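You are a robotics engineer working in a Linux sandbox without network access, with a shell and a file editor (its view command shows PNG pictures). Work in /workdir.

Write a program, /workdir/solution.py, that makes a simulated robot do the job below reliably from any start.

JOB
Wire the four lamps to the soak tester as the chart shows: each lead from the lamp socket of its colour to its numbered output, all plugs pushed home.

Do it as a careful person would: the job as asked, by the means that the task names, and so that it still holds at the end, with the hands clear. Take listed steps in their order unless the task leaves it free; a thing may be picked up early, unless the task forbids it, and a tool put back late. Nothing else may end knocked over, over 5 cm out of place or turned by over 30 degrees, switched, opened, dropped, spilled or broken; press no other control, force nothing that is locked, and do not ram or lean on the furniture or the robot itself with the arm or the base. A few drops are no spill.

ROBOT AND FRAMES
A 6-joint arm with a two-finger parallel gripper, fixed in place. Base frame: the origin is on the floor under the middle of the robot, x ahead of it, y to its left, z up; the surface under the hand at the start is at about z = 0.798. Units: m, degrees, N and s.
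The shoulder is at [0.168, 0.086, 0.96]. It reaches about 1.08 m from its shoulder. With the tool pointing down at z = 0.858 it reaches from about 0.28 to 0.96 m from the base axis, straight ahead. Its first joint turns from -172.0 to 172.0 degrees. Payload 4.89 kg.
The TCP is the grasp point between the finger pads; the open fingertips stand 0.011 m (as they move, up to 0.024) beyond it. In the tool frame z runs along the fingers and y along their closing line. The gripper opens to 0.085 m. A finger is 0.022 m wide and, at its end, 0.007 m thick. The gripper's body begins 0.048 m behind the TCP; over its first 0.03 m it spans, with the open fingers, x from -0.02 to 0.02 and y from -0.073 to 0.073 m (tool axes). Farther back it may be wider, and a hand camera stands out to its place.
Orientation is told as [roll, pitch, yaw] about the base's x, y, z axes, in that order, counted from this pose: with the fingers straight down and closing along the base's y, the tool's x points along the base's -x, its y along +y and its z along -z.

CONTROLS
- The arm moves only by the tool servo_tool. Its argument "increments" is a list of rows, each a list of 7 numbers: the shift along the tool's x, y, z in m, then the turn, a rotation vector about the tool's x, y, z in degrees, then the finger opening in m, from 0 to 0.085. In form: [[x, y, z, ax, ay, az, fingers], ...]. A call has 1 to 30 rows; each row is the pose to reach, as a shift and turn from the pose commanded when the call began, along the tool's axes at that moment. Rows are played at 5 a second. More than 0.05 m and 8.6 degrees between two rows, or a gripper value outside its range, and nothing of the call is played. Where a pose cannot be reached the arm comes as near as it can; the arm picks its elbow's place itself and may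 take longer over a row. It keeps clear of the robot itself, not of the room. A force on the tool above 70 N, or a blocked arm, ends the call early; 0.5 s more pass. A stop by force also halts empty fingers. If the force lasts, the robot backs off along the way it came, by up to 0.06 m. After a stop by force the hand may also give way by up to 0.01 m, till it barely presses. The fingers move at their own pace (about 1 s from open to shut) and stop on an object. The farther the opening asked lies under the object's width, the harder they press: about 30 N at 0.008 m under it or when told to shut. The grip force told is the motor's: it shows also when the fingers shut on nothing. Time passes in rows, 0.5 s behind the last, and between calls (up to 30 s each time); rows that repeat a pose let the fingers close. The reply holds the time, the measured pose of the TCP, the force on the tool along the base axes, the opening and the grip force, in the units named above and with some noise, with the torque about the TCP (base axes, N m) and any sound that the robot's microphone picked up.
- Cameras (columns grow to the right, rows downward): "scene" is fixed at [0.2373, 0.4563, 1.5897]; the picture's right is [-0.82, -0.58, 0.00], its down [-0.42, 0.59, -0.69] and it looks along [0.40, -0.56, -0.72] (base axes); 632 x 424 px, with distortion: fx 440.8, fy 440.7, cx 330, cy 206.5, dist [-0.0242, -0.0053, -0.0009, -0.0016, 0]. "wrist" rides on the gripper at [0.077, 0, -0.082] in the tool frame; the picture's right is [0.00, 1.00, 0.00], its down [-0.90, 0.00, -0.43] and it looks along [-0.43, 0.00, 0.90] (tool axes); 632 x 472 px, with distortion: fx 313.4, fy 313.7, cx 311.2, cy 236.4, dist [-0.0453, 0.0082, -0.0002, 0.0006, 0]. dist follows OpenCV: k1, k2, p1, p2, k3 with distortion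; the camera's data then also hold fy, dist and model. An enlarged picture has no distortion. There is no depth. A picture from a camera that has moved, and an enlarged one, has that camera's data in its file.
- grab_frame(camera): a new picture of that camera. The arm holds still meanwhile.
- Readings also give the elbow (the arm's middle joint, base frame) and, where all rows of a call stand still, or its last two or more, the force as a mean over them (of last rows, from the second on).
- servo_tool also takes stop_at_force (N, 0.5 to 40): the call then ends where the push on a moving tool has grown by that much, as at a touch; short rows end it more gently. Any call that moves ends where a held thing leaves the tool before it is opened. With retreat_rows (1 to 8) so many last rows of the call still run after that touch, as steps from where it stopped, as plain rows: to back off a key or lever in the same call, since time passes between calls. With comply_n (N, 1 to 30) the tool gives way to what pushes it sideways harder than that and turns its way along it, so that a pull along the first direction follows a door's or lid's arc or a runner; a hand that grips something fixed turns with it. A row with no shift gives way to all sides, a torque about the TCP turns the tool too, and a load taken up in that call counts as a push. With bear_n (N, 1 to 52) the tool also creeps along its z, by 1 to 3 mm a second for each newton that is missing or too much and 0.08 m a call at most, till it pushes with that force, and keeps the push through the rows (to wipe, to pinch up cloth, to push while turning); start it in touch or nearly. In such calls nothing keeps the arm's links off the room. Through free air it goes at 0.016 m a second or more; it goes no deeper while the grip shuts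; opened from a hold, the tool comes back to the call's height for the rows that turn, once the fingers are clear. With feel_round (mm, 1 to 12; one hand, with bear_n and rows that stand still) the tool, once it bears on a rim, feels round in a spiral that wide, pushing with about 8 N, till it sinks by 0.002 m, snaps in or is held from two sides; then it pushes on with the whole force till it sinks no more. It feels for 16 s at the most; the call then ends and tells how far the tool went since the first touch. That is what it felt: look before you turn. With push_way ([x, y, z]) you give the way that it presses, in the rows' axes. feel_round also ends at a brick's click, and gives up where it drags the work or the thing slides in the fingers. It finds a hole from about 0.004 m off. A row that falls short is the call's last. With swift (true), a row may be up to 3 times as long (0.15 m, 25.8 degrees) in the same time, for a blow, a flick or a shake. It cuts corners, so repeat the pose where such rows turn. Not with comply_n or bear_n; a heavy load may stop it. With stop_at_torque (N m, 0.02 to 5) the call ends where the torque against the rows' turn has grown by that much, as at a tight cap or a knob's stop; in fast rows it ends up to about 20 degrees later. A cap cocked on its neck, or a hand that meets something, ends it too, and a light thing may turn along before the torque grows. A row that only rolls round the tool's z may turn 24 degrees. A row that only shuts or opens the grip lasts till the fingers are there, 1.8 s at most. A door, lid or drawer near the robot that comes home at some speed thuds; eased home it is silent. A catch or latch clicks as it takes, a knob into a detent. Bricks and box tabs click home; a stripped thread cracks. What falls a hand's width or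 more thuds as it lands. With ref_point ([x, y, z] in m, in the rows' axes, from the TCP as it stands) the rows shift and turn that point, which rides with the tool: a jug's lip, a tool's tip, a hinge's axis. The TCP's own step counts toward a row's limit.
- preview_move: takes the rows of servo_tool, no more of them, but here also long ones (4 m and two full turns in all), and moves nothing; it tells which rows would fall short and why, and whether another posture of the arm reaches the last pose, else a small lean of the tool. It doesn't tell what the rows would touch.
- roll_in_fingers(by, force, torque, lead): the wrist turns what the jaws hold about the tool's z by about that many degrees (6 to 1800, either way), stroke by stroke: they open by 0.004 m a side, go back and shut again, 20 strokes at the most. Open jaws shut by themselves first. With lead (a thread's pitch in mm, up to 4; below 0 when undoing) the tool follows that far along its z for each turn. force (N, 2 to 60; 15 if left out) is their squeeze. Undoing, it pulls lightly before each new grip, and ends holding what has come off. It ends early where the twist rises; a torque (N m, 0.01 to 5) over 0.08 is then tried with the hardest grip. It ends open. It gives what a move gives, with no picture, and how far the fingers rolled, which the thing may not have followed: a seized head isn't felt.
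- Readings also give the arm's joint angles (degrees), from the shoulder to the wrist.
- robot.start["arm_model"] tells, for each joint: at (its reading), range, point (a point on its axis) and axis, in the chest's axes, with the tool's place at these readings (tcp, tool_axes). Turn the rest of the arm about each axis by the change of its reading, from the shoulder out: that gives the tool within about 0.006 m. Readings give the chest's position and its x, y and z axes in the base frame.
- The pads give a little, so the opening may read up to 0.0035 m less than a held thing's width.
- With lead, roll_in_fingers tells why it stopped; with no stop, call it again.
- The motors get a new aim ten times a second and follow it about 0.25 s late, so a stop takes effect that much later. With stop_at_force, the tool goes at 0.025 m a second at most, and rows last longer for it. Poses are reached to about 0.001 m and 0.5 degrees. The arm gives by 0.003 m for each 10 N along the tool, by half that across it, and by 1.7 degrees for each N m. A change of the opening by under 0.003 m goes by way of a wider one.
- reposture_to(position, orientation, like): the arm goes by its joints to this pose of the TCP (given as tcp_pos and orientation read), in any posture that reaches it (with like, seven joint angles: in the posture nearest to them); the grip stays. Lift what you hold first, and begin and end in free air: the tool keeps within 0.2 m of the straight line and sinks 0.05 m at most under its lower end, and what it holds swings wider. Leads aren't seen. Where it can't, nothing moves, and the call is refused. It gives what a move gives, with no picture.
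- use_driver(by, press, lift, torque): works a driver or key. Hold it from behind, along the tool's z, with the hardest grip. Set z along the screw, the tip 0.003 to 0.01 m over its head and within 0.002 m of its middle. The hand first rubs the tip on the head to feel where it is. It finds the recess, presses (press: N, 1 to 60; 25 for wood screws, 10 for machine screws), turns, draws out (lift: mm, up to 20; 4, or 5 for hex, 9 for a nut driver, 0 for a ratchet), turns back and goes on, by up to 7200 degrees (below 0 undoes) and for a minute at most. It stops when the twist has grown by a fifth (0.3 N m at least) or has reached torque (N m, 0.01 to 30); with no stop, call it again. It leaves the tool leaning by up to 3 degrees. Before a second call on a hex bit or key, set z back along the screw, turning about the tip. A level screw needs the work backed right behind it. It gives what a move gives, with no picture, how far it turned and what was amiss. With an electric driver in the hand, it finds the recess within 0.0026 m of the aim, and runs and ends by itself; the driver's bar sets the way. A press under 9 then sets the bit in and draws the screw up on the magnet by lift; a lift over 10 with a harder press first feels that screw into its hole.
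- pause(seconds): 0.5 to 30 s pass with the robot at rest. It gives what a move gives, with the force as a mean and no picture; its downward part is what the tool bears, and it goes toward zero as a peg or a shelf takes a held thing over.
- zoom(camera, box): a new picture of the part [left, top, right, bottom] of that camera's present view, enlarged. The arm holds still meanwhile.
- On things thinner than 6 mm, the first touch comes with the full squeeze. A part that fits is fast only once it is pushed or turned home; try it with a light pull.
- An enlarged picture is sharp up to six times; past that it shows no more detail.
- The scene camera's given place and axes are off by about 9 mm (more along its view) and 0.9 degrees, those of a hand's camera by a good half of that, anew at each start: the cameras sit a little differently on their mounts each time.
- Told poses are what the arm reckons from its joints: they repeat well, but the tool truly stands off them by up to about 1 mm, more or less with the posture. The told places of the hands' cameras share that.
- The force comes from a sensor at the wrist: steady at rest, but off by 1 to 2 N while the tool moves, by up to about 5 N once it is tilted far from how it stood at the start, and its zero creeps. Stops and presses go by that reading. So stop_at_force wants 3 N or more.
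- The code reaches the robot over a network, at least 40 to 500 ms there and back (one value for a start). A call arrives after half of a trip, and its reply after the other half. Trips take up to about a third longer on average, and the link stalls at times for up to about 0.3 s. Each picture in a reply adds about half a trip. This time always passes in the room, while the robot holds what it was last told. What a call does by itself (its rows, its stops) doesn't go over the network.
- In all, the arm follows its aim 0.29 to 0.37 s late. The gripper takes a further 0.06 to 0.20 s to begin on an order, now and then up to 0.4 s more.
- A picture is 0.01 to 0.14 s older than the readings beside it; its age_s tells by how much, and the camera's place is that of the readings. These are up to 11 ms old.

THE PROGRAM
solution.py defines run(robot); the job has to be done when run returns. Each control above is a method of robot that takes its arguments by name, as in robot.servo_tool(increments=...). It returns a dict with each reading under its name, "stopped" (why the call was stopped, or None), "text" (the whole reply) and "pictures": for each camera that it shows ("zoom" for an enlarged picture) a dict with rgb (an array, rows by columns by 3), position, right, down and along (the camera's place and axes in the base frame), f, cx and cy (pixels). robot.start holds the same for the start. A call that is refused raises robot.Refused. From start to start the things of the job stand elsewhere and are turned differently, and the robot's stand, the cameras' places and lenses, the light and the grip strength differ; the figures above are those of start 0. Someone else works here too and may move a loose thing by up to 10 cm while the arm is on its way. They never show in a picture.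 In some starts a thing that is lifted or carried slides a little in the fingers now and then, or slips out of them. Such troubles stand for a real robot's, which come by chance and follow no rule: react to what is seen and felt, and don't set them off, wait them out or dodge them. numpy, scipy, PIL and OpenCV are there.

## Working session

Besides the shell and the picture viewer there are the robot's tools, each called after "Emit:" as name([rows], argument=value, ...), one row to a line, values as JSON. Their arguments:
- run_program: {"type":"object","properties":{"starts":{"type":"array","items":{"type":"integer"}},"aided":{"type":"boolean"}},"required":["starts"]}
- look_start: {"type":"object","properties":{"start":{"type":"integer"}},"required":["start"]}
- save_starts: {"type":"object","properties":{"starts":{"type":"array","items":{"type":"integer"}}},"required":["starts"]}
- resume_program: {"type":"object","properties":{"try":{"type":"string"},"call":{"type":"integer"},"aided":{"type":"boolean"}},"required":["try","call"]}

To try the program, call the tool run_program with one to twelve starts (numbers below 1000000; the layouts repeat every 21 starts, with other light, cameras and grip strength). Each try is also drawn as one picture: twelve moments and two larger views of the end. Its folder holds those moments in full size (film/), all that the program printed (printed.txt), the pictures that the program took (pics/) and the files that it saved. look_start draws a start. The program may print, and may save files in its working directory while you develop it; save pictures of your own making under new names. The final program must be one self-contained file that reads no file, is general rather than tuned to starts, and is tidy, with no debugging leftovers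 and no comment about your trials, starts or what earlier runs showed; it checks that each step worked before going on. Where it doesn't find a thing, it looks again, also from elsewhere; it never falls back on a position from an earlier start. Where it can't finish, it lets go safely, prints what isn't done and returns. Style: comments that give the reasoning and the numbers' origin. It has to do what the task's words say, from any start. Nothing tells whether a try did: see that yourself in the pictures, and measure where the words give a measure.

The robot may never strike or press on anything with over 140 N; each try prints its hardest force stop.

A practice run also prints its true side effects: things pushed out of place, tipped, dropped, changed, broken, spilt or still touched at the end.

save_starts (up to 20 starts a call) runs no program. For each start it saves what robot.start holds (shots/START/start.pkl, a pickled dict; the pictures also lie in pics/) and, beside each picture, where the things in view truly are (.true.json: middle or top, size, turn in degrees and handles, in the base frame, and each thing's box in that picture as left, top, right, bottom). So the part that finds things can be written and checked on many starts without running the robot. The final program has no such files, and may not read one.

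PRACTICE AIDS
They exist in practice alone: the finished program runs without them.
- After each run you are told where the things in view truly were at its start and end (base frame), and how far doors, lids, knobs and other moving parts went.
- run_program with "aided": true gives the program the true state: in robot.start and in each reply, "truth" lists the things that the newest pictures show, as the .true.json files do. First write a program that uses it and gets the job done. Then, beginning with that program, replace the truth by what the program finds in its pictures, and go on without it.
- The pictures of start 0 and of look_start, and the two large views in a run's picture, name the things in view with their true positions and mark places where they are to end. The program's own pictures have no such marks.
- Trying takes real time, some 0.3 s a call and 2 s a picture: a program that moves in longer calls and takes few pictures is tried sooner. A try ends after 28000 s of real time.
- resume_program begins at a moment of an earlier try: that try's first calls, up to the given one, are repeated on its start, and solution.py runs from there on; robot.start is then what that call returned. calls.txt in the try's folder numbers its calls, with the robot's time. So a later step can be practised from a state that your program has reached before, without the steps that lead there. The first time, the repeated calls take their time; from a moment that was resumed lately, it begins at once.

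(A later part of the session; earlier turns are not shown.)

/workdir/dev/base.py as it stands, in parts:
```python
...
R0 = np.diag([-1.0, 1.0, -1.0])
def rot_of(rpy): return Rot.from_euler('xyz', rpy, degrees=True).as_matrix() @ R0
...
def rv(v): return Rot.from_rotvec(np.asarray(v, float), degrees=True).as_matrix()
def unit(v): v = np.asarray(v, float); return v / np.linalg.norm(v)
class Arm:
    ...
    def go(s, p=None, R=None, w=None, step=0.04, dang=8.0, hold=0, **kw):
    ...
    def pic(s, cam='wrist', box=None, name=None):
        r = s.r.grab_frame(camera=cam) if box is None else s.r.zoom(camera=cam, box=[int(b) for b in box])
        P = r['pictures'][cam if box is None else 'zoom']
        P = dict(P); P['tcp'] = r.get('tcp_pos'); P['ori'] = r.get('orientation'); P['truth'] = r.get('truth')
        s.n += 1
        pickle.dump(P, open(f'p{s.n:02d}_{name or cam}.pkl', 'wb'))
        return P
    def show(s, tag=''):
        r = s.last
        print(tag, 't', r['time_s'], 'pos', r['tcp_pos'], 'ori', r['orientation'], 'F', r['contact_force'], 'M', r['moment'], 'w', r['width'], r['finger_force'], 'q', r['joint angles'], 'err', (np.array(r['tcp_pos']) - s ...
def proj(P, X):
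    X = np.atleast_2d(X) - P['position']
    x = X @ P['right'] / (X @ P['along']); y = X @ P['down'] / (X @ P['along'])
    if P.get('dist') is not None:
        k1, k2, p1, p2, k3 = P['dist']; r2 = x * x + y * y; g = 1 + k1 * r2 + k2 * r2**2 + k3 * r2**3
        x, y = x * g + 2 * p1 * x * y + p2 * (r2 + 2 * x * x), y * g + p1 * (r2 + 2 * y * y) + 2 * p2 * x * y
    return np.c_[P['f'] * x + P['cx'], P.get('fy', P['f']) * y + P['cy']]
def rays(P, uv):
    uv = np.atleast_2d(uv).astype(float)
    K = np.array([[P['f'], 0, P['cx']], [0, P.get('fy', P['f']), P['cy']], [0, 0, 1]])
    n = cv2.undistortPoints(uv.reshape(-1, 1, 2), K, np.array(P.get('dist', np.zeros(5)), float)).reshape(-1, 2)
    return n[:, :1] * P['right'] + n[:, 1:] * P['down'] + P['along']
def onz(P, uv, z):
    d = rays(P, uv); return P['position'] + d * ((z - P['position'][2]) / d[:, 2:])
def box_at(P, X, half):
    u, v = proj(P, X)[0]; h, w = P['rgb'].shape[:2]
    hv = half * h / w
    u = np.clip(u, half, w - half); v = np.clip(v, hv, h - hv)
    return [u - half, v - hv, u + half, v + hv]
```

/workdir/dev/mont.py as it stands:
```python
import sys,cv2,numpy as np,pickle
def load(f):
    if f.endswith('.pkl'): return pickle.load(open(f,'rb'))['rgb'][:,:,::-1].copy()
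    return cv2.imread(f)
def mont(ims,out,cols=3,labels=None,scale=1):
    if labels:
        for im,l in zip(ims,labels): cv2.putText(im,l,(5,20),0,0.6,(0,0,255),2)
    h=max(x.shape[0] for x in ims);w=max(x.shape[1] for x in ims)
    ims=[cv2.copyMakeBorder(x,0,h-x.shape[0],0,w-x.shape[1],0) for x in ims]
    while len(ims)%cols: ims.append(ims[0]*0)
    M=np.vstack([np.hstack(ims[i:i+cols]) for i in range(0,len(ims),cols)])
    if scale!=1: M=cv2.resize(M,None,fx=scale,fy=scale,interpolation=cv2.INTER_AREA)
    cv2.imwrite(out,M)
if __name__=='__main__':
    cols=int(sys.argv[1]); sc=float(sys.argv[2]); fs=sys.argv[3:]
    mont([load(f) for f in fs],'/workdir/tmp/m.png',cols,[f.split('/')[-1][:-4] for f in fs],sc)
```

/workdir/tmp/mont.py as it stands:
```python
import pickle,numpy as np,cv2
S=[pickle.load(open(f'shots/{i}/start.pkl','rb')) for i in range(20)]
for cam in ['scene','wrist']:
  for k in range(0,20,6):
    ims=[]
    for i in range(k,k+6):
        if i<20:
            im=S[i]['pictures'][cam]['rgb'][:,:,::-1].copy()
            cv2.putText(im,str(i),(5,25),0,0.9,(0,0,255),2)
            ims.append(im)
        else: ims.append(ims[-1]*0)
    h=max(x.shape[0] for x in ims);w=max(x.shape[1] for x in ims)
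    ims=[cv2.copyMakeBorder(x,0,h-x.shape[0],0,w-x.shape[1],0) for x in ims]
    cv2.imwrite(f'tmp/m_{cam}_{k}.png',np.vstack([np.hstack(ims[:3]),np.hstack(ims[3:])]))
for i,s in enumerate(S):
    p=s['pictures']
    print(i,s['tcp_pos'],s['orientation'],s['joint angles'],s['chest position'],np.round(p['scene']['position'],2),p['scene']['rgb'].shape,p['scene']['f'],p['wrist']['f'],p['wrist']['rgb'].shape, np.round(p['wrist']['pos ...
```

View /workdir/tmp/m.png

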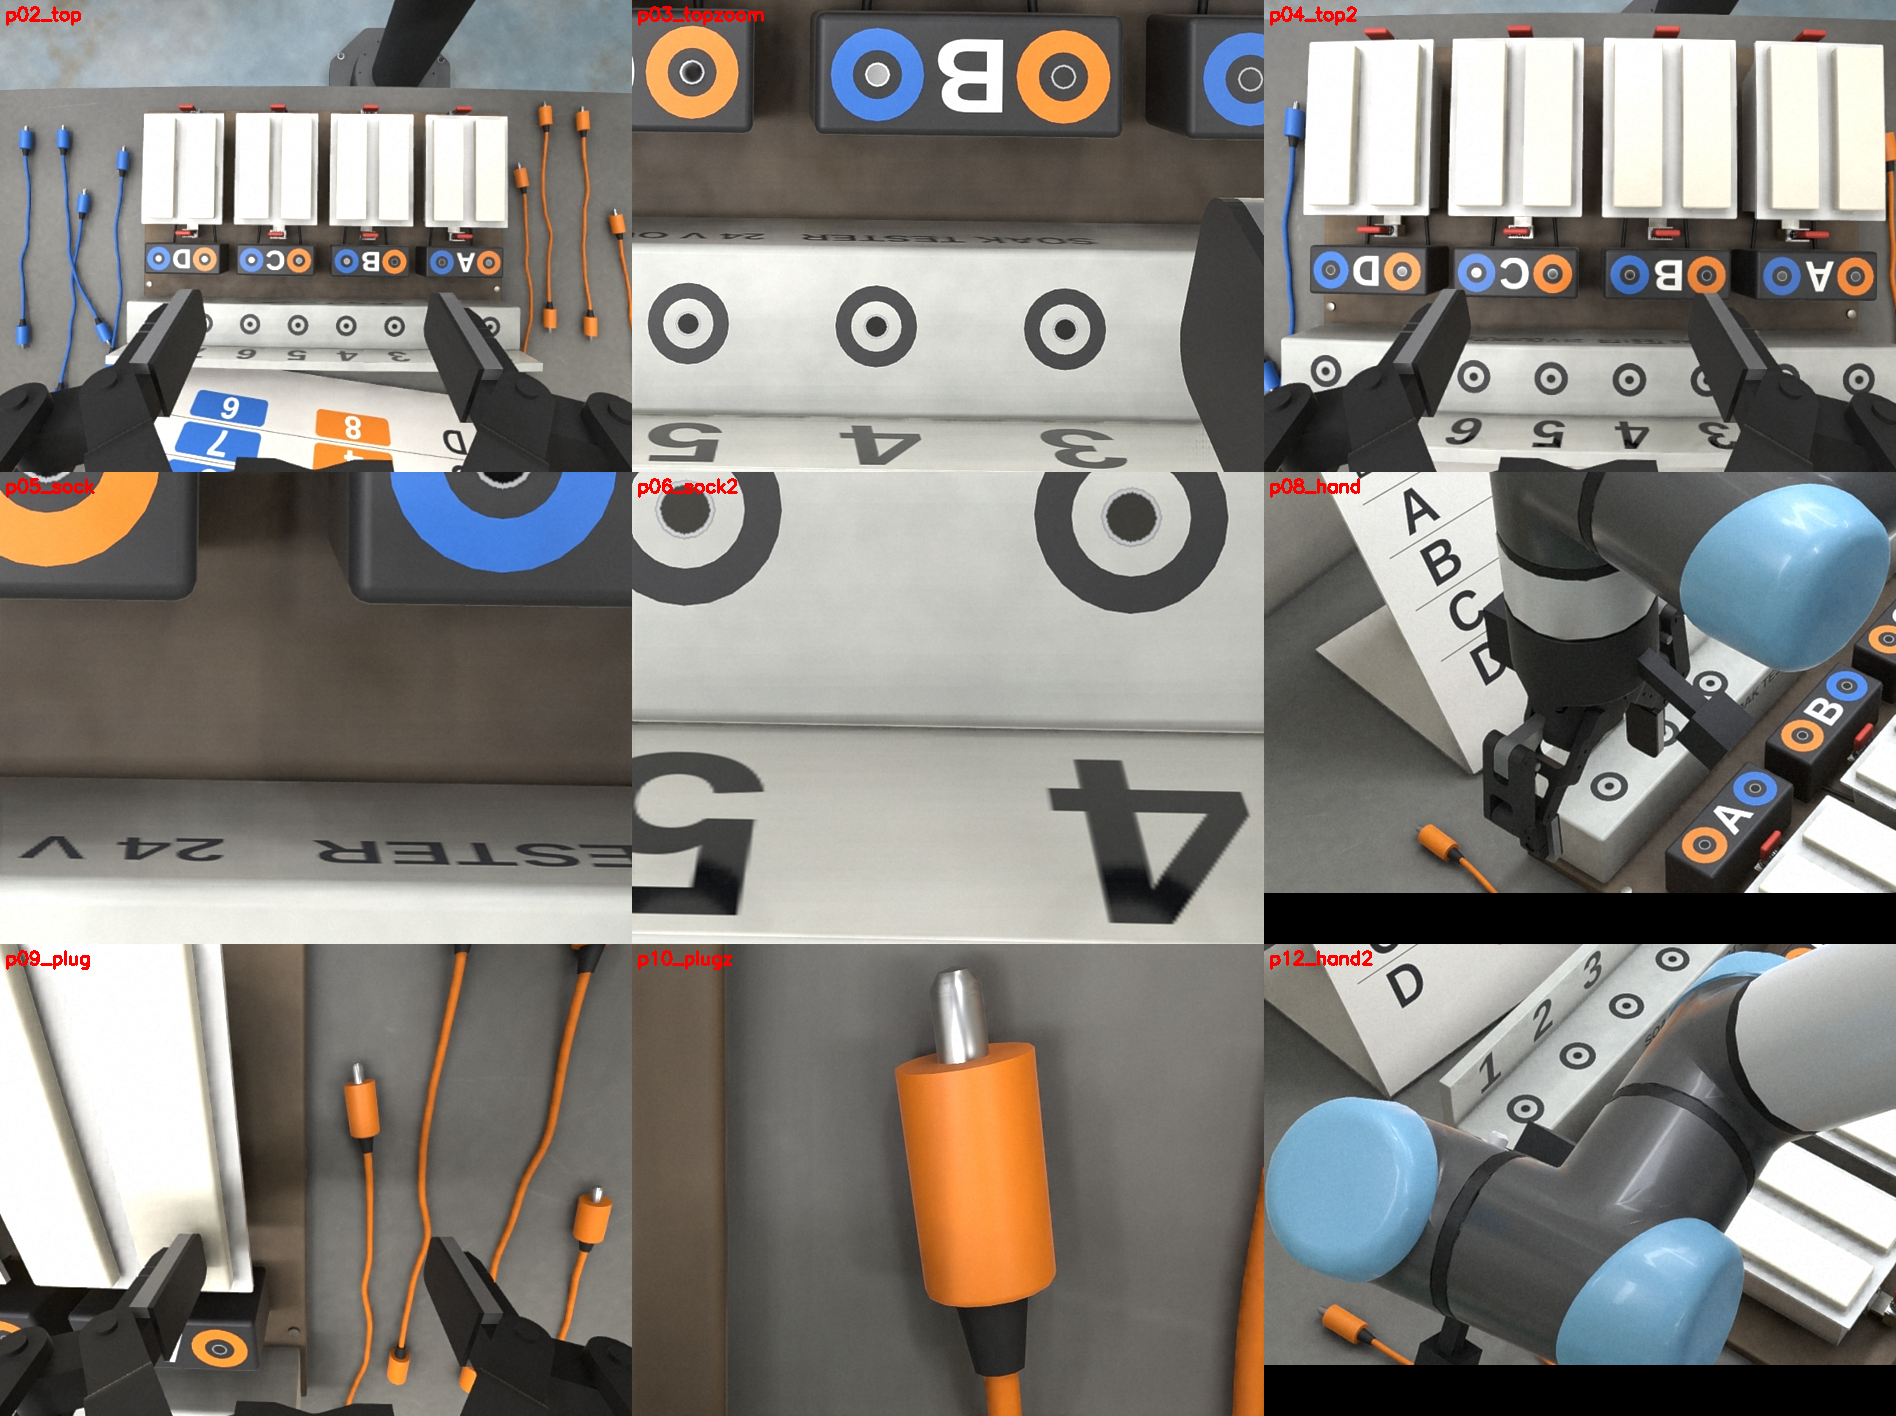

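```bash
cd /workdir; cat > tmp/t1.py <<'E'
import sys; sys.path.insert(0,'dev')
from base import *
d='runs/003_start0/'
L=lambda n: pickle.load(open(d+n+'.pkl','rb'))
S0=pickle.load(open('shots/0/start.pkl','rb'))['pictures']['wrist']
A,B=L('p02_top'),L('p04_top2')
def tri(obs):
    M=np.zeros((3,3));b=np.zeros(3)
    for P,uv in obs:
        r=unit(rays(P,uv)[0]);N=np.eye(3)-np.outer(r,r);M+=N;b+=N@P['position']
    X=np.linalg.solve(M,b); return X,[np.round(proj(P,X)[0]-uv,1) for P,uv in obs]
def blobs(P,col):
    hsv=cv2.cvtColor(P['rgb'],cv2.COLOR_RGB2HSV)
    m=((hsv[...,0]>5)&(hsv[...,0]<25)&(hsv[...,1]>120)&(hsv[...,2]>120)) if col=='o' else ((hsv[...,0]>100)&(hsv[...,0]<120)&(hsv[...,1]>120)&(hsv[...,2]>100))
    cs,h=cv2.findContours(m.astype(np.uint8),cv2.RETR_CCOMP,cv2.CHAIN_APPROX_NONE)
    out=[]
    for c,hh in zip(cs,h[0]):
        if hh[3]<0 and hh[2]>=0 and 150<cv2.contourArea(c)<1500:
            e=cv2.fitEllipse(c)
            if e[1][1]/e[1][0]<1.5: out.append((e[0],e[1]))
    return sorted(out)
for col in 'ob':
    bs=[blobs(P,col) for P in (S0,A,B)]
    print([len(b) for b in bs])
    for k in range(4):
        X,e=tri([(P,np.array(b[k][0])) for P,b in zip((S0,A,B),bs)]); print(col,X,e,(bs[2][k][1][1]+1)*((X-B['position'])@B['along'])/B['f'])
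# tester sockets
print(tri([(S0,(316.5,293)),(A,(250,324)),(B,(210,376.5))]))
print(tri([(S0,(364,293.5)),(A,(297.5,325)),(B,(286.5,378.5))]))
print(tri([(S0,(411,294)),(A,(346,326)),(B,(365,380))]))
print('lamp corner',tri([(S0,(191,198)),(A,(141,224)),(B,(38,215))]),tri([(S0,(173,56)),(A,(144,114)),(B,(44,40))]))
print('lamp D inner',tri([(S0,(283,199)),(A,(223,224)),(B,(165,216))]))
print('wall top',tri([(S0,(591,338)),(A,(542,371))]))
print('board corner screw',tri([(A,(149,284)),(B,(66,306))]))
ims=[cv2.resize(P['rgb'][:,:,::-1],None,fx=1.5,fy=1.5,interpolation=cv2.INTER_CUBIC) for P in (L('p11_side'),L('p07_scene'))]
import mont; mont.mont(ims,'tmp/m.png',2)
P=L('p10_plugz'); print(P['position'],P['f'])
for n,uv,z in [('tip',(322,28),.7465),('bodyfront L',(264,125),.7465),('bodyfront R',(402,103),.7465),('body back L',(294,352),.7465),('body back R',(424,335),.7465),('sleeve endL',(344,428),.7465),('sleeve endR',(394,424),.7465),('pinL',(302,90),.7465),('pinR',(354,84),.7465),('cabL',(355,460),.7465),('cabR',(388,460),.7465)]:
    print(n,onz(P,uv,z))
E
python3 tmp/t1.py
```

```text
[5, 3, 4]
o [ 0.5711 -0.3376  0.8982] [array([61.7, 27.2]), array([-62.1, -16.8]), array([ 18.9, -19.9])] 0.016014374185859177
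o [ 0.571  -0.2611  0.9123] [array([55.7, 34.5]), array([-74. , -17.4]), array([ 42.3, -20.7])] 0.01575444918855401
o [ 0.5805 -0.1685  0.8768] [array([38.8, 21.8]), array([-76.2,  -9.7]), array([63. , -7.3])] 0.0201555301784005Traceback (most recent call last):
  File "/workdir/tmp/t1.py", line 26, in <module>
    X,e=tri([(P,np.array(b[k][0])) for P,b in zip((S0,A,B),bs)]); print(col,X,e,(bs[2][k][1][1]+1)*((X-B['position'])@B['along'])/B['f'])
                         ~^^^
IndexError: list index out of range
```

View /workdir/tmp/m.png

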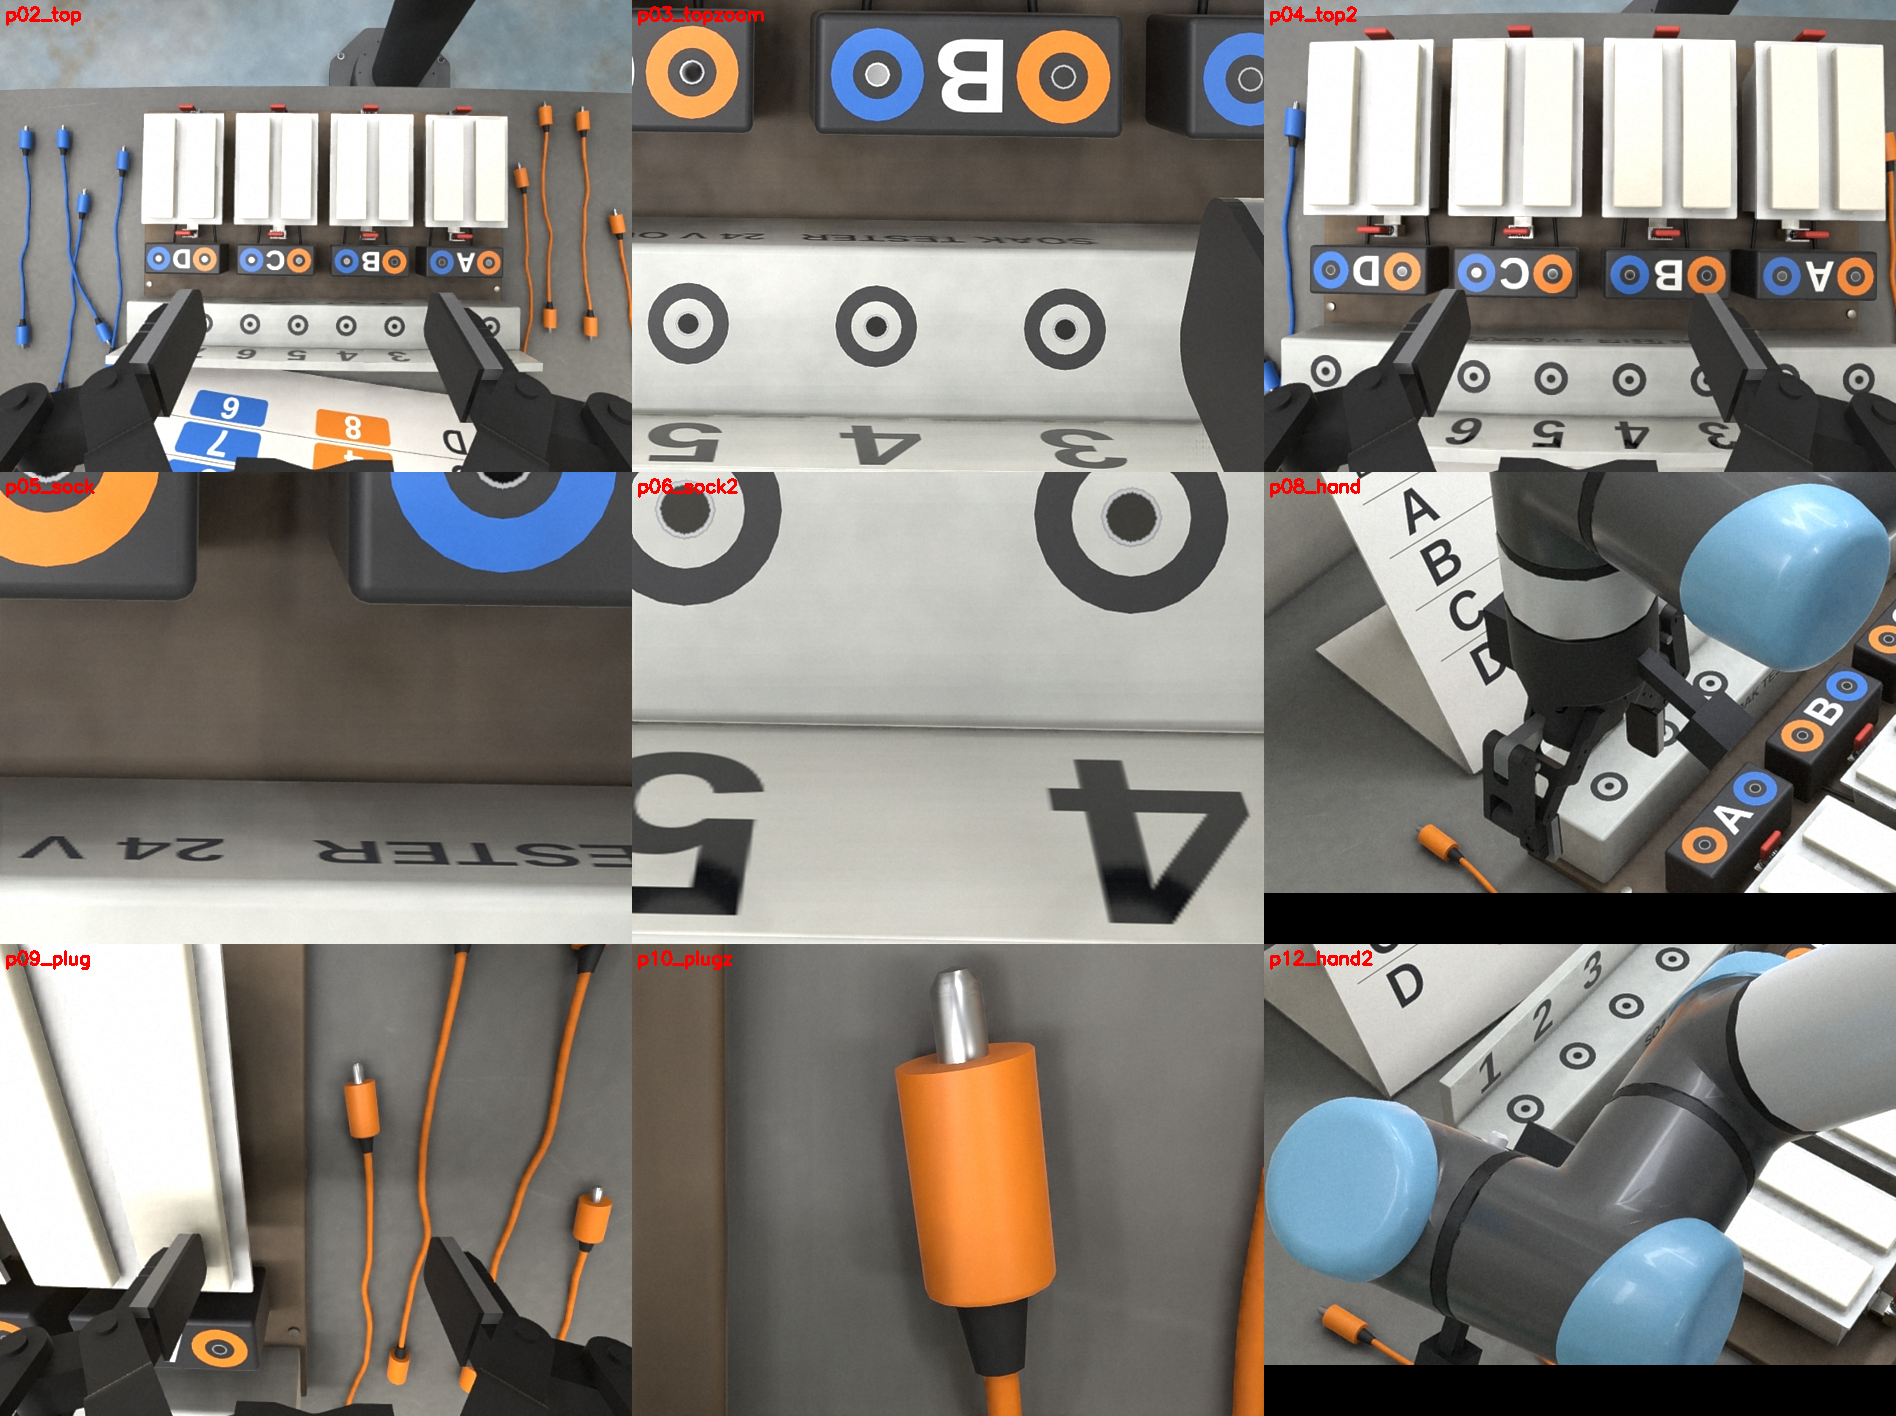

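```bash
cd /workdir; python3 - <<'E'
s=open('tmp/t1.py').read()
s=s.replace("""    for k in range(4):
        X,e=tri([(P,np.array(b[k][0])) for P,b in zip((S0,A,B),bs)]); print(col,X,e,(bs[2][k][1][1]+1)*((X-B['position'])@B['along'])/B['f'])""",
"""    for k in range(4):
        X0=onz(B,bs[2][k][0],.785)[0]
        obs=[]
        for P,b in zip((S0,A,B),bs):
            u=proj(P,X0)[0]; c=min(b,key=lambda x:np.linalg.norm(x[0]-u))
            if np.linalg.norm(c[0]-u)<15: obs.append((P,np.array(c[0])))
        X,e=tri(obs); print(col,X,e,(bs[2][k][1][1]+1)*((X-B['position'])@B['along'])/B['f'])""")
open('tmp/t1.py','w').write(s)
E
python3 tmp/t1.py
```

```text
[5, 3, 4]
o [ 0.5915 -0.4032  0.798 ] [array([ 0.4, -0.5]), array([-0.7,  0.7])] 0.027634929045395808
o [ 0.5933 -0.2853  0.7983] [array([ 0.2, -0.1]), array([-0.9, -0.5]), array([1.1, 1.1])] 0.030220628395911633
o [ 0.5946 -0.167   0.7983] [array([-0.5, -0.4]), array([-0.8, -0.5]), array([2.1, 1.3])] 0.03007964575753058
o [ 0.5965 -0.0462  0.7972] [array([-1.3, -0.6]), array([-0.3, -0.3]), array([2.9, 1. ])] 0.029642881612205726
[4, 4, 4]
b [ 0.5913 -0.4623  0.7961] [array([ 0.5, -0.6]), array([-0.2, -0.3]), array([-0.7,  1.2])] 0.02813087487047157
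b [ 0.5927 -0.3444  0.7976] [array([ 0.4, -0.3]), array([-0.7, -0.5]), array([0.4, 1.1])] 0.027310317267515462
b [ 0.5941 -0.2263  0.7981] [array([-0.2, -0.2]), array([-0.8, -0.6]), array([1.5, 1.2])] 0.030201900407357953
b [ 0.5957 -0.1068  0.7974] [array([-1. , -0.5]), array([-0.5, -0.4]), array([2.6, 1. ])] 0.028894418502687307
(array([ 0.6715, -0.3451,  0.8033]), [array([ 0.6, -0.9]), array([-0.8, -0.5]), array([-0. ,  2.3])])
(array([ 0.6715, -0.2864,  0.8055]), [array([-0. , -0.5]), array([-0.7, -0.8]), array([1. , 2.2])])
(array([ 0.6728, -0.2273,  0.8052]), [array([-0.4, -0.5]), array([-0.8, -0.8]), array([2. , 2.2])])
lamp corner (array([ 0.5484, -0.4849,  0.7971]), [array([ 1.3, -0.8]), array([-1. , -0.3]), array([-0.5,  1.3])]) (array([ 0.4101, -0.48  ,  0.8002]), [array([ 0.7, -0.2]), array([-0.4, -0.4]), array([-0.3,  0.8])])
lamp D inner (array([ 0.5494, -0.3813,  0.7977]), [array([ 2.1, -1.2]), array([-2. ,  0.3]), array([-0.,  1.])])
wall top (array([ 0.7141, -0.0087,  0.8456]), [array([-1.8,  0.5]), array([ 1.5, -0.9])])
board corner screw (array([ 0.63  , -0.4969,  0.7528]), [array([-0.2, -0.8]), array([0.3, 1.2])])
[0.4417 0.0012 0.9016] 1399.7
tip [[0.4551 0.0223 0.7465]]
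bodyfront L [[0.4649 0.0167 0.7465]]
bodyfront R [[0.4626 0.0312 0.7465]]
body back L [[0.4901 0.0212 0.7465]]
body back R [[0.4881 0.0359 0.7465]]
sleeve endL [[0.4994 0.0276 0.7465]]
sleeve endR [[0.4989 0.0334 0.7465]]
pinL [[0.4613 0.0205 0.7465]]
pinR [[0.4607 0.026  0.7465]]
cabL [[0.5034 0.0292 0.7465]]
cabR [[0.5034 0.0331 0.7465]]
```

```bash
cd /workdir; cat > tmp/t2.py <<'E'
import sys,json; sys.path.insert(0,'dev')
from base import *
for i in range(20):
    T=json.load(open(f'shots/{i}/pics/000_scene.true.json'))['things']+json.load(open(f'shots/{i}/pics/000_wrist.true.json'))['things']
    pl={(t['name'],*t['centre']) for t in T if 'plug' in t['name']}
    o=np.array([p[1:] for p in pl if p[0][0]=='o']);b=np.array([p[1:] for p in pl if p[0][0]=='b'])
    al=np.vstack([o,b])
    print(i,len(o),len(b),'o',o.mean(0),'b',b.mean(0),'z',al[:,2].min(),al[:,2].max(),'r',np.hypot(al[:,0]-.06,al[:,1]).min().round(2),np.hypot(al[:,0]-.06,al[:,1]).max().round(2),'ang',np.degrees(np.arctan2(*(o.mean(0)-b.mean(0))[[1,0]])).round(0)-90, set(t['name'] for t in T)-{'orange plug','blue plug','orange test lead','blue test lead'})
E
python3 tmp/t2.py
cat > dev/e2.py <<'E'
def look_pose(X, az, tilt, dist):
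    # camera looks at X; az = tool yaw, tilt = camera axis off vertical
    R = rv([0,0,az]) @ rv([0,25.5-tilt,0]) @ R0
    along = R @ np.array([-0.43,0,0.903])
    return np.array(X) - along*dist - R @ np.array([0.077,0,-0.082]), R
def run(robot):
    a = Arm(robot)
    X=np.array([0.60,-0.255,0.80])
    for az,tilt,dist,dy in [(0,5,.36,0),(0,35,.33,0),(50,25,.33,0.05),(-50,25,.33,-0.05),(-90,10,.36,0),(90,10,.38,0),(0,10,.22,0.12),(0,10,.22,-0.12),(0,50,.2,0)]:
        p,R=look_pose(X+[0,dy,0],az,tilt,dist)
        a.go(p,R,w=0.085,hold=2); a.show(); a.pic(name='cal')
    a.go([0.5,0.1,0.95], R0)
    for w in (0.03,0.015,0.0):
        a.go(w=w,hold=4); a.show(); a.pic(name='w')
    S=a.pic('scene')
    a.go([0.45,0.1,0.85], rv([0,0,-35])@rv([0,60,0])@R0, w=0.015, hold=2); a.show()
    a.pic('scene', box=box_at(S,a.p+a.R@[0.02,0,-0.06],70), name='hand')
    a.go([0.45,0.1,0.90], rv([0,0,55])@rv([0,60,0])@R0, w=0.015, hold=2); a.show()
    a.pic('scene', box=box_at(S,a.p+a.R@[0.02,0,-0.06],70), name='hand')
E
cat dev/base.py dev/e2.py > solution.py
```

```text
0 6 4 o [0.5653 0.0697 0.747 ] b [ 0.5525 -0.612   0.747 ] z 0.747 0.747 r 0.33 0.99 ang -1.0 set()
1 6 4 o [0.646  0.25   0.7472] b [ 0.647  -0.4223  0.7475] z 0.747 0.748 r 0.44 0.91 ang 0.0 set()
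2 6 4 o [0.5533 0.2112 0.747 ] b [ 0.589 -0.477  0.747] z 0.747 0.747 r 0.37 0.86 ang 3.0 set()
3 6 4 o [0.528  0.1893 0.747 ] b [ 0.508  -0.4748  0.747 ] z 0.747 0.747 r 0.32 0.77 ang -2.0 set()
4 6 4 o [0.5488 0.1535 0.747 ] b [ 0.537  -0.4758  0.747 ] z 0.747 0.747 r 0.31 0.8 ang -1.0 set()
5 6 4 o [0.6925 0.1318 0.747 ] b [ 0.6487 -0.5317  0.747 ] z 0.747 0.747 r 0.46 0.92 ang -4.0 set()
6 6 4 o [0.6948 0.2712 0.747 ] b [ 0.6843 -0.382   0.747 ] z 0.747 0.747 r 0.51 0.87 ang -1.0 set()
7 6 4 o [0.6042 0.213  0.747 ] b [ 0.6008 -0.428   0.747 ] z 0.747 0.747 r 0.38 0.85 ang 0.0 set()
8 6 4 o [0.6195 0.1383 0.747 ] b [ 0.6395 -0.532   0.747 ] z 0.747 0.747 r 0.38 0.91 ang 2.0 set()
9 6 4 o [ 0.6182 -0.2828  0.747 ] b [ 0.1565 -0.7525  0.747 ] z 0.747 0.747 r 0.43 0.93 ang -45.0 set()
10 6 4 o [0.294  0.4573 0.747 ] b [ 0.725  -0.0222  0.747 ] z 0.747 0.747 r 0.33 0.77 ang 42.0 set()
11 6 4 o [0.6792 0.1442 0.747 ] b [ 0.7   -0.517  0.747] z 0.747 0.747 r 0.41 0.95 ang 2.0 set()
12 6 4 o [0.5672 0.1802 0.747 ] b [ 0.5945 -0.4698  0.7475] z 0.747 0.748 r 0.36 0.87 ang 2.0 set()
13 6 4 o [0.3113 0.5103 0.747 ] b [0.7745 0.035  0.747 ] z 0.747 0.747 r 0.39 0.84 ang 44.0 set()
14 6 4 o [0.5595 0.246  0.747 ] b [ 0.509  -0.4213  0.747 ] z 0.747 0.747 r 0.41 0.74 ang -4.0 set()
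15 6 4 o [0.6617 0.1378 0.747 ] b [ 0.6442 -0.5365  0.747 ] z 0.747 0.747 r 0.43 0.97 ang -1.0 set()
16 6 4 o [ 0.5307 -0.2262  0.747 ] b [ 0.0798 -0.6937  0.747 ] z 0.747 0.747 r 0.35 0.83 ang -44.0 set()
17 6 4 o [0.6127 0.2787 0.747 ] b [ 0.6378 -0.364   0.747 ] z 0.747 0.747 r 0.48 0.82 ang 2.0 set()
18 6 4 o [0.6248 0.172  0.747 ] b [ 0.5813 -0.4908  0.747 ] z 0.747 0.747 r 0.42 0.87 ang -4.0 set()
19 6 4 o [0.652  0.1277 0.7472] b [ 0.6623 -0.5222  0.747 ] z 0.747 0.748 r 0.42 0.94 ang 1.0 set()
```

Emit:
run_program(starts=[0])

```text
start 0: the program ran to its end; ended at 51 s after 31 calls; force stops 0; side effects: none; picture: runs/004_start0/film.png
truly, at the start (base frame, m): orange test lead middle [0.624, 0.036, 0.743]; orange plug middle [0.477, 0.023, 0.747], turned -79.0 degrees; orange plug middle [0.77, 0.027, 0.747], turned -95.0 degrees; blue test lead middle [0.605, -0.558, 0.743]; blue plug middle [0.458, -0.551, 0.747], turned -93.0 degrees; orange test lead middle [0.532, 0.064, 0.743]; orange plug middle [0.388, 0.059, 0.747], turned -87.0 degrees; orange plug middle [0.676, 0.067, 0.747], turned -89.0 degrees; blue test lead middle [0.663, -0.628, 0.743]; blue plug middle [0.52, -0.609, 0.747], turned -97.0 degrees; blue plug middle [0.806, -0.644, 0.747], turned -95.0 degrees; orange test lead middle [0.54, 0.122, 0.743]; orange plug middle [0.394, 0.115, 0.747], turned -88.0 degrees; orange plug middle [0.687, 0.127, 0.747], turned -88.0 degrees; blue test lead middle [0.571, -0.627, 0.745]; blue plug middle [0.426, -0.644, 0.747], turned -88.0 degrees
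truly, at the end (base frame, m): orange test lead middle [0.624, 0.036, 0.743]; orange plug middle [0.477, 0.023, 0.747], turned -79.0 degrees; orange test lead middle [0.532, 0.064, 0.743]; orange plug middle [0.388, 0.059, 0.747], turned -87.0 degrees; blue test lead middle [0.663, -0.628, 0.743]; blue plug middle [0.806, -0.644, 0.747], turned -95.0 degrees; orange test lead middle [0.54, 0.122, 0.743]; orange plug middle [0.394, 0.115, 0.747], turned -88.0 degrees; blue test lead middle [0.571, -0.627, 0.745]; blue plug middle [0.426, -0.644, 0.747], turned -88.0 degrees; blue plug middle [0.707, -0.576, 0.747], turned -63.0 degrees; orange test lead middle [0.682, 0.195, 0.743]; orange plug middle [0.541, 0.166, 0.747], turned -78.0 degrees; orange plug middle [0.822, 0.225, 0.747], turned -78.0 degrees; blue test lead middle [0.57, -0.703, 0.743]; blue plug middle [0.427, -0.703, 0.747], turned -90.0 degrees
w 0.0853 0.3 q [-33.1, 26.0, 0.0, 68.5, 77.1, 101.0, -31.4] err [-0.0553  0.5    -0.2324]
 t 4.4 pos [0.5003, -0.2543, 1.0024] ori [0.1, -9.4, -0.1] F [-0.2, 0.9, 0.2] M [-0.12, -0.04, 0.0] w 0.0853 0.1 q [-48.8, -0.6, 0.0, 113.8, 119.4, 82.9, -48.3] err [-0.0414  0.7     0.0838]
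 t 7.5 pos [0.5593, -0.2529, 1.0164] ori [0.0, 0.6, 50.2] F [0.0, 0.5, -0.2] M [-0.06, 0.02, 0.01] w 0.0853 0.1 q [-40.5, 9.6, 0.0, 98.3, 108.0, 90.6, -90.6] err [-0.1962  0.3705 -0.1481]
 t 11.7 pos [0.56, -0.2562, 1.0169] ori [-0.3, 0.5, -49.9] F [0.3, 0.4, 0.1] M [-0.06, 0.06, -0.01] w 0.0853 0.0 q [-40.9, 10.0, 0.0, 97.6, 107.1, 90.2, 9.1] err [0.5038 0.5295 0.3519]
 t 14.5 pos [0.5997, -0.2445, 1.0554] ori [-0.2, 15.6, -89.9] F [-0.7, 0.0, -1.2] M [0.05, -0.1, -0.05] w 0.0853 0.1 q [-42.2, 16.8, 0.0, 82.0, 88.0, 78.7, 46.6] err [-0.3     0.4899  0.3696]
 t 21.6 pos [0.6002, -0.2679, 1.075] ori [0.0, 15.4, 89.8] F [0.4, 1.2, 1.0] M [-0.11, 0.05, -0.04] w 0.0853 0.2 q [-34.1, 10.8, 0.0, 91.6, 111.2, 102.7, -124.9] err [0.2    0.571  0.2681]
 t 25.6 pos [0.6136, -0.1344, 0.9174] ori [0.1, 15.4, 0.1] F [0.9, -0.9, 1.0] M [0.15, 0.11, -0.04] w 0.0853 0.1 q [-24.5, 23.6, 0.0, 92.9, 102.3, 96.3, -23.8] err [-0.6161  0.6     0.2795]
 t 28.4 pos [0.6136, -0.3754, 0.9172] ori [0.1, 15.4, 0.1] F [1.0, -0.6, 0.9] M [0.1, 0.13, -0.05] w 0.0853 0.1 q [-42.0, 35.2, 0.0, 75.1, 98.7, 100.2, -41.0] err [-0.6161 -0.4     0.0795]
 t 31.3 pos [0.5507, -0.2548, 0.8858] ori [-0.1, -24.6, 0.0] F [-1.2, 1.5, -0.5] M [-0.19, -0.18, -0.11] w 0.0853 0.0 q [-49.9, 12.8, 0.0, 126.5, 155.8, 71.5, -47.1] err [-0.2216  0.2    -0.1899]
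 t 37.2 pos [0.4995, 0.1003, 0.9503] ori [0.0, 0.0, 0.2] F [-0.1, 0.1, 0.1] M [-0.05, -0.03, -0.01] w 0.0303 0.1 q [-4.5, -1.5, 0.0, 120.9, 119.4, 90.0, -4.6] err [-0.5  0.3  0.3]
 t 39.8 pos [0.4995, 0.1003, 0.9503] ori [0.0, 0.0, 0.2] F [0.2, 0.3, -0.1] M [-0.07, 0.02, -0.01] w 0.0153 0.0 q [-4.5, -1.5, 0.0, 120.9, 119.4, 90.0, -4.6] err [-0.5  0.3  0.3]
 t 42.4 pos [0.4994, 0.1003, 0.9503] ori [0.0, 0.0, 0.2] F [-0.3, 0.0, 0.0] M [-0.03, -0.05, -0.01] w 0.0 22.4 q [-4.5, -1.5, 0.0, 120.9, 119.4, 90.0, -4.6] err [-0.6  0.3  0.3]
 t 46.2 pos [0.45, 0.1005, 0.8504] ori [0.2, 60.1, -34.6] F [0.7, -2.4, 1.3] M [0.12, -0.07, -0.18] w 0.015 0.1 q [-15.8, 29.9, 0.0, 104.0, 75.2, 73.5, 9.6] err [0.  0.5 0.4]
 t 50.2 pos [0.4505, 0.1003, 0.9001] ori [0.4, 60.0, 55.3] F [3.8, -0.7, 4.3] M [0.54, -0.03, -0.48] w 0.015 0.1 q [14.6, 26.8, 0.0, 100.6, 74.5, 124.0, -23.1] err [0.5 0.3 0.1]
```

```bash
cd /workdir/runs/004_start0; python3 ../../dev/mont.py 4 0.75 p0[2-9]*.pkl p11*.pkl p12*.pkl p14*.pkl p15*.pkl
```

```text
(no output)
```

View /workdir/tmp/m.png

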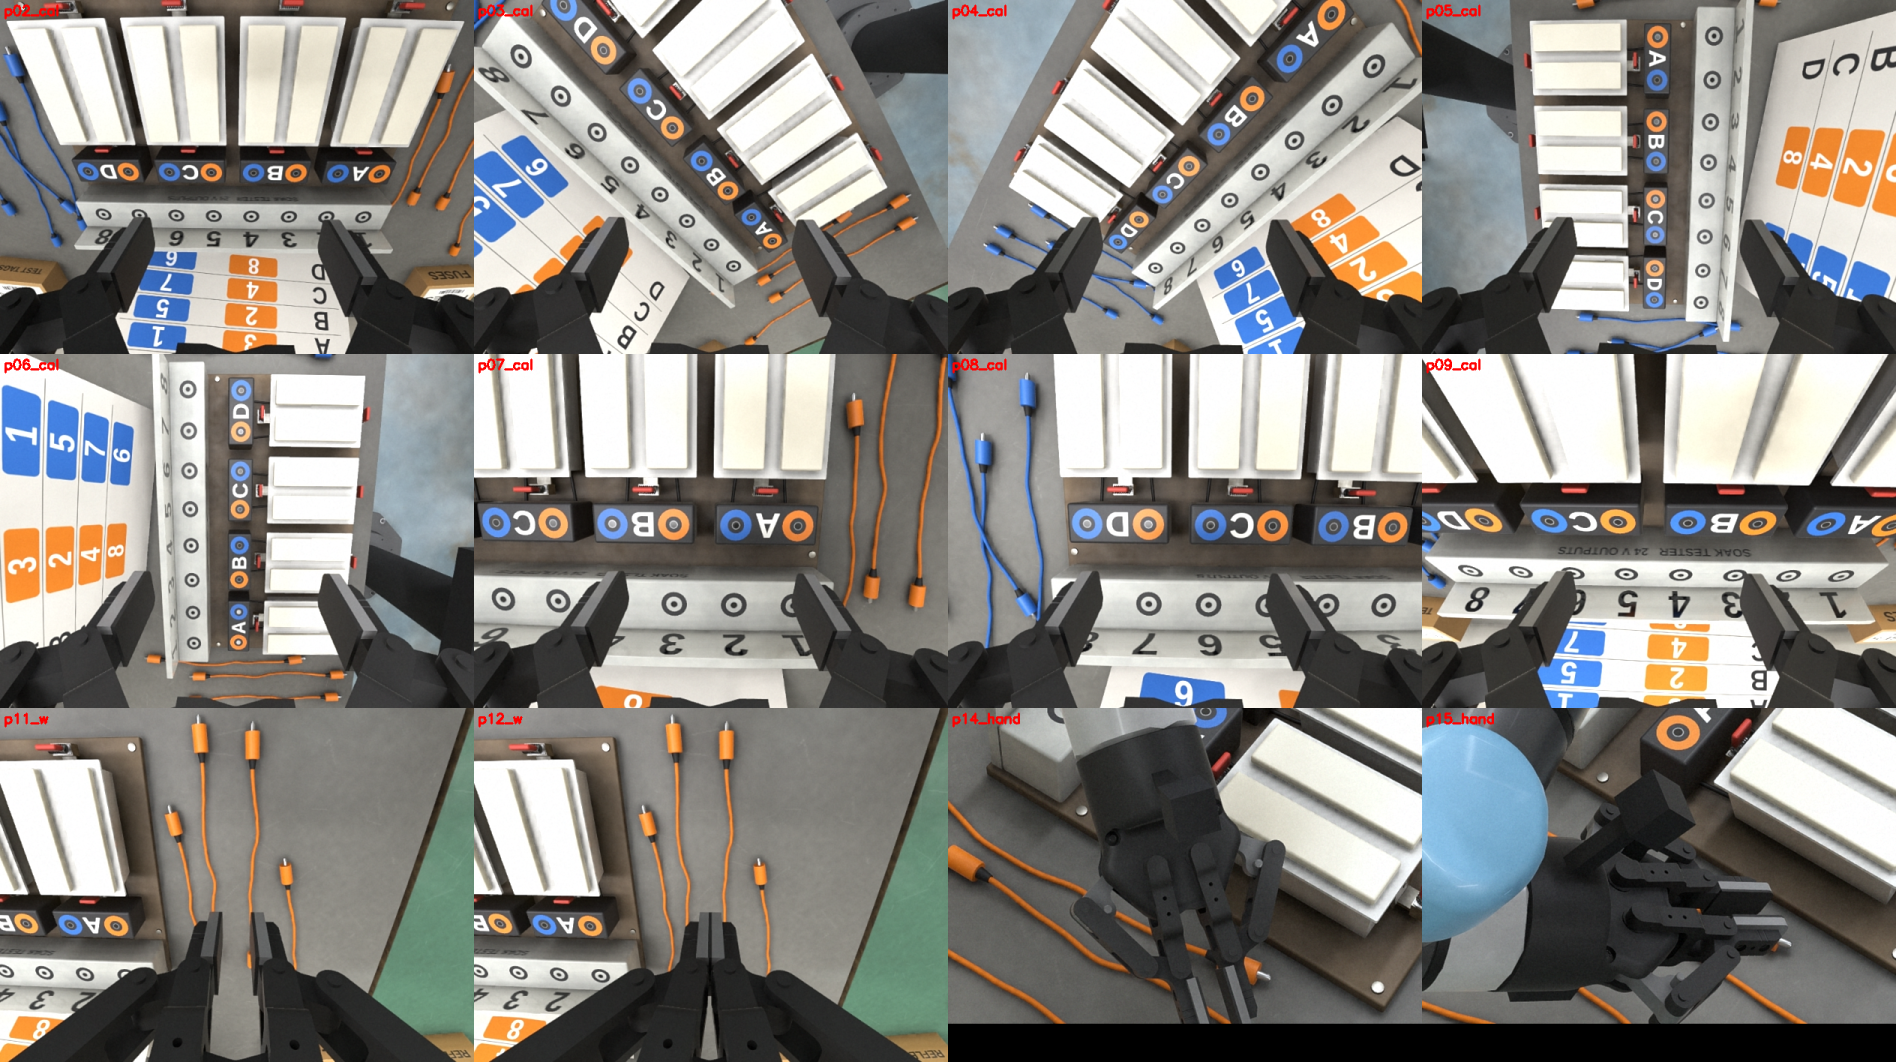

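```bash
cd /workdir; cat > tmp/t3.py <<'E'
import sys,glob; sys.path.insert(0,'dev')
from base import *
from scipy.optimize import least_squares
from scipy.ndimage import map_coordinates, gaussian_filter1d
Ps=[pickle.load(open(f,'rb')) for f in sorted(glob.glob('runs/004_start0/p*cal.pkl'))]
X0=np.array([[0.5965-0.00074*k,-0.047-0.0594*k,0.798] for k in range(8)]+[[0.675-0.0007*k,-0.049-0.0594*k,0.805] for k in range(8)])
def feat(P,k):
    im=P['rgb'].astype(float)
    if k>=8: return -im.mean(2)
    return (im[...,0]-im[...,2]) if k%2==0 else (im[...,2]-im[...,0])
def ring(P,X,k):
    F=feat(P,k); r0=0.015 if k<8 else 0.0127
    an=np.linspace(0,2*np.pi,48,endpoint=False); d=np.c_[np.cos(an),np.sin(an),0*an]
    def samp(pts):
        uv=proj(P,pts.reshape(-1,3)); return map_coordinates(F,[uv[:,1],uv[:,0]],order=1,cval=np.nan).reshape(pts.shape[:-1])
    g=np.arange(-8,8.1,1)*1e-3; off=np.array([[a,b,0] for a in g for b in g])
    sc=(samp(X+off[:,None]+d*(r0-.002))-samp(X+off[:,None]+d*(r0+.002))).mean(1)
    if np.isnan(sc).any(): return None
    c=X+off[sc.argmax()]
    for it in range(2):
        rr=r0+np.arange(-2.5,2.51,0.1)*1e-3
        pr=samp(c+d[:,None]*rr[None,:,None]); gr=-gaussian_filter1d(pr,4,axis=1,order=1,mode='nearest')
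        w=np.clip(gr-0.5*gr.max(1,keepdims=True),0,None); re=(w*rr).sum(1)/(w.sum(1)+1e-9)
        A=np.c_[d[:,:2],np.ones(48)]; s=np.linalg.lstsq(A,re,rcond=None)[0]; e=re-A@s
        c=c+[s[0],s[1],0]
    if e.std()>0.0004 or sc.max()<30: return None
    return proj(P,c)[0],s[2],e.std()
obs=[]
for i,P in enumerate(Ps):
    for k in range(16):
        r=ring(P,X0[k],k)
        if r is not None: obs.append((i,k,*r))
print(len(obs),[sum(o[0]==i for o in obs) for i in range(9)],np.mean([o[3] for o in obs if o[1]<8]),np.mean([o[3] for o in obs if o[1]>=8]),np.mean([o[4] for o in obs]))
def fix(P,x):
    C=np.c_[P['right'],P['down'],P['along']]; Q=dict(P); C2=C@rv(x[3:6])
    Q['position']=P['position']+C@x[:3]; Q['right'],Q['down'],Q['along']=C2.T; return Q
def res(x,free=False):
    Qs=[fix(P,x) for P in Ps]; X=x[6:54].reshape(16,3)
    if free:
        for Q in Qs: Q['f']*=1+x[54]; Q['fy']*=1+x[54]; Q['cx']+=x[55]; Q['cy']+=x[56]
    return np.concatenate([proj(Qs[i],X[k])[0]-uv for i,k,uv,_,_ in obs])
for free in (False,True):
    s=least_squares(res,np.r_[np.zeros(6),X0.ravel(),np.zeros(3*free)],x_scale='jac',args=(free,))
    print('rms',s.fun.std(),s.x[:3]*1000,s.x[3:6],s.x[54:]); X=s.x[6:54].reshape(16,3)
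    e=s.fun.reshape(-1,2); print([e[[o[0]==i for o in obs]].mean(0).round(2) for i in range(9)])
    if not free:
        ey=unit((X[0]-X[7]+X[8]-X[15])*[1,1,0]); ex=np.cross(ey,[0,0,1]); o=X[:8].mean(0)
        print(o,np.degrees(np.arctan2(ex[1],ex[0]))); print(np.c_[(X-o)@np.c_[ex,ey],X[:,2]].T*1000)
        pickle.dump((s.x[:6],X),open('tmp/cal0.pkl','wb')); print(repr(X))
# mount in tool frame
for P in Ps[:3]:
    R=rot_of(P['ori']); print(R.T@(P['position']-P['tcp']),R.T@P['along'],R.T@P['right'])
E
python3 tmp/t3.py
```

```text
116 [14, 14, 15, 15, 16, 16, 8, 8, 10] 0.014853172659476775 0.012506914983896179 0.00010606705482303463
rms 0.10240417238080989 [ 0.0052  2.6767 -2.9789] [ 0.3747 -0.6404 -0.7199] []
[array([ 0.04, -0.1 ]), array([0.01, 0.  ]), array([-0.09, -0.04]), array([0.24, 0.12]), array([-0.17,  0.04]), array([0.01, 0.05]), array([0.03, 0.04]), array([-0.02, -0.07]), array([-0.03, -0.06])]
[ 0.5943 -0.2591  0.7953] 0.03712995200057394
[[   0.0338   -0.0182   -0.0447   -0.0022   -0.0241    0.0137   -0.0109    0.0526   80.049    80.0541   80.0302   80.0339   80.0229   80.0757   80.0531
    80.0302]
 [ 210.1189  149.9887   89.9703   29.9798  -30.0085  -89.999  -149.9764 -210.0739  210.0182  150.0018   89.9876   29.948   -30.0765  -90.0461 -150.0279
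  -210.0437]
 [ 795.306   795.5244  795.52    795.4382  795.3636  795.2976  795.2376  795.0012  800.4046  800.3157  800.3682  800.2273  800.1945  799.9762  799.9316
   799.8294]]
array([[ 0.5942, -0.049 ,  0.7953],
       [ 0.5942, -0.1091,  0.7955],
       [ 0.5942, -0.1691,  0.7955],
       [ 0.5943, -0.2291,  0.7954],
       [ 0.5943, -0.2891,  0.7954],
       [ 0.5944, -0.3491,  0.7953],
       [ 0.5944, -0.4091,  0.7952],
       [ 0.5945, -0.4692,  0.795 ],
       [ 0.6742, -0.049 ,  0.8004],
       [ 0.6743, -0.109 ,  0.8003],
       [ 0.6743, -0.169 ,  0.8004],
       [ 0.6743, -0.2291,  0.8002],
       [ 0.6744, -0.2891,  0.8002],
       [ 0.6745, -0.3491,  0.8   ],
       [ 0.6745, -0.4091,  0.7999],
       [ 0.6745, -0.4691,  0.7998]])
rms 0.09627522874037747 [-0.0115  2.5815 -2.9115] [ 0.4648 -0.6513 -0.7164] [-0.0003 -0.0737 -0.6279]
[array([ 0.03, -0.13]), array([ 0.01, -0.03]), array([-0.08, -0.04]), array([0.21, 0.11]), array([-0.16,  0.04]), array([-0.01,  0.03]), array([0.04, 0.07]), array([-0.03, -0.05]), array([-0.01, -0.04])]Traceback (most recent call last):
  File "/workdir/tmp/t3.py", line 52, in <module>
    R=rot_of(P['ori']); print(R.T@(P['position']-P['tcp']),R.T@P['along'],R.T@P['right'])
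  File "/workdir/dev/base.py", line 6, in rot_of
    def rot_of(rpy): return Rot.from_euler('xyz', rpy, degrees=True).as_matrix() @ R0
                            ~~~~~~~~~~~~~~^^^^^^^^^^^^^^^^^^^^^^^^^^
  File "scipy/spatial/transform/_rotation.pyx", line 1428, in scipy.spatial.transform._rotation.Rotation.from_euler
  File "scipy/spatial/transform/_rotation.pyx", line 541, in scipy.spatial.transform._rotation._format_angles
ValueError: Expected `angles` to be at most 2-dimensional with width equal to number of axes specified, got () for shape
```

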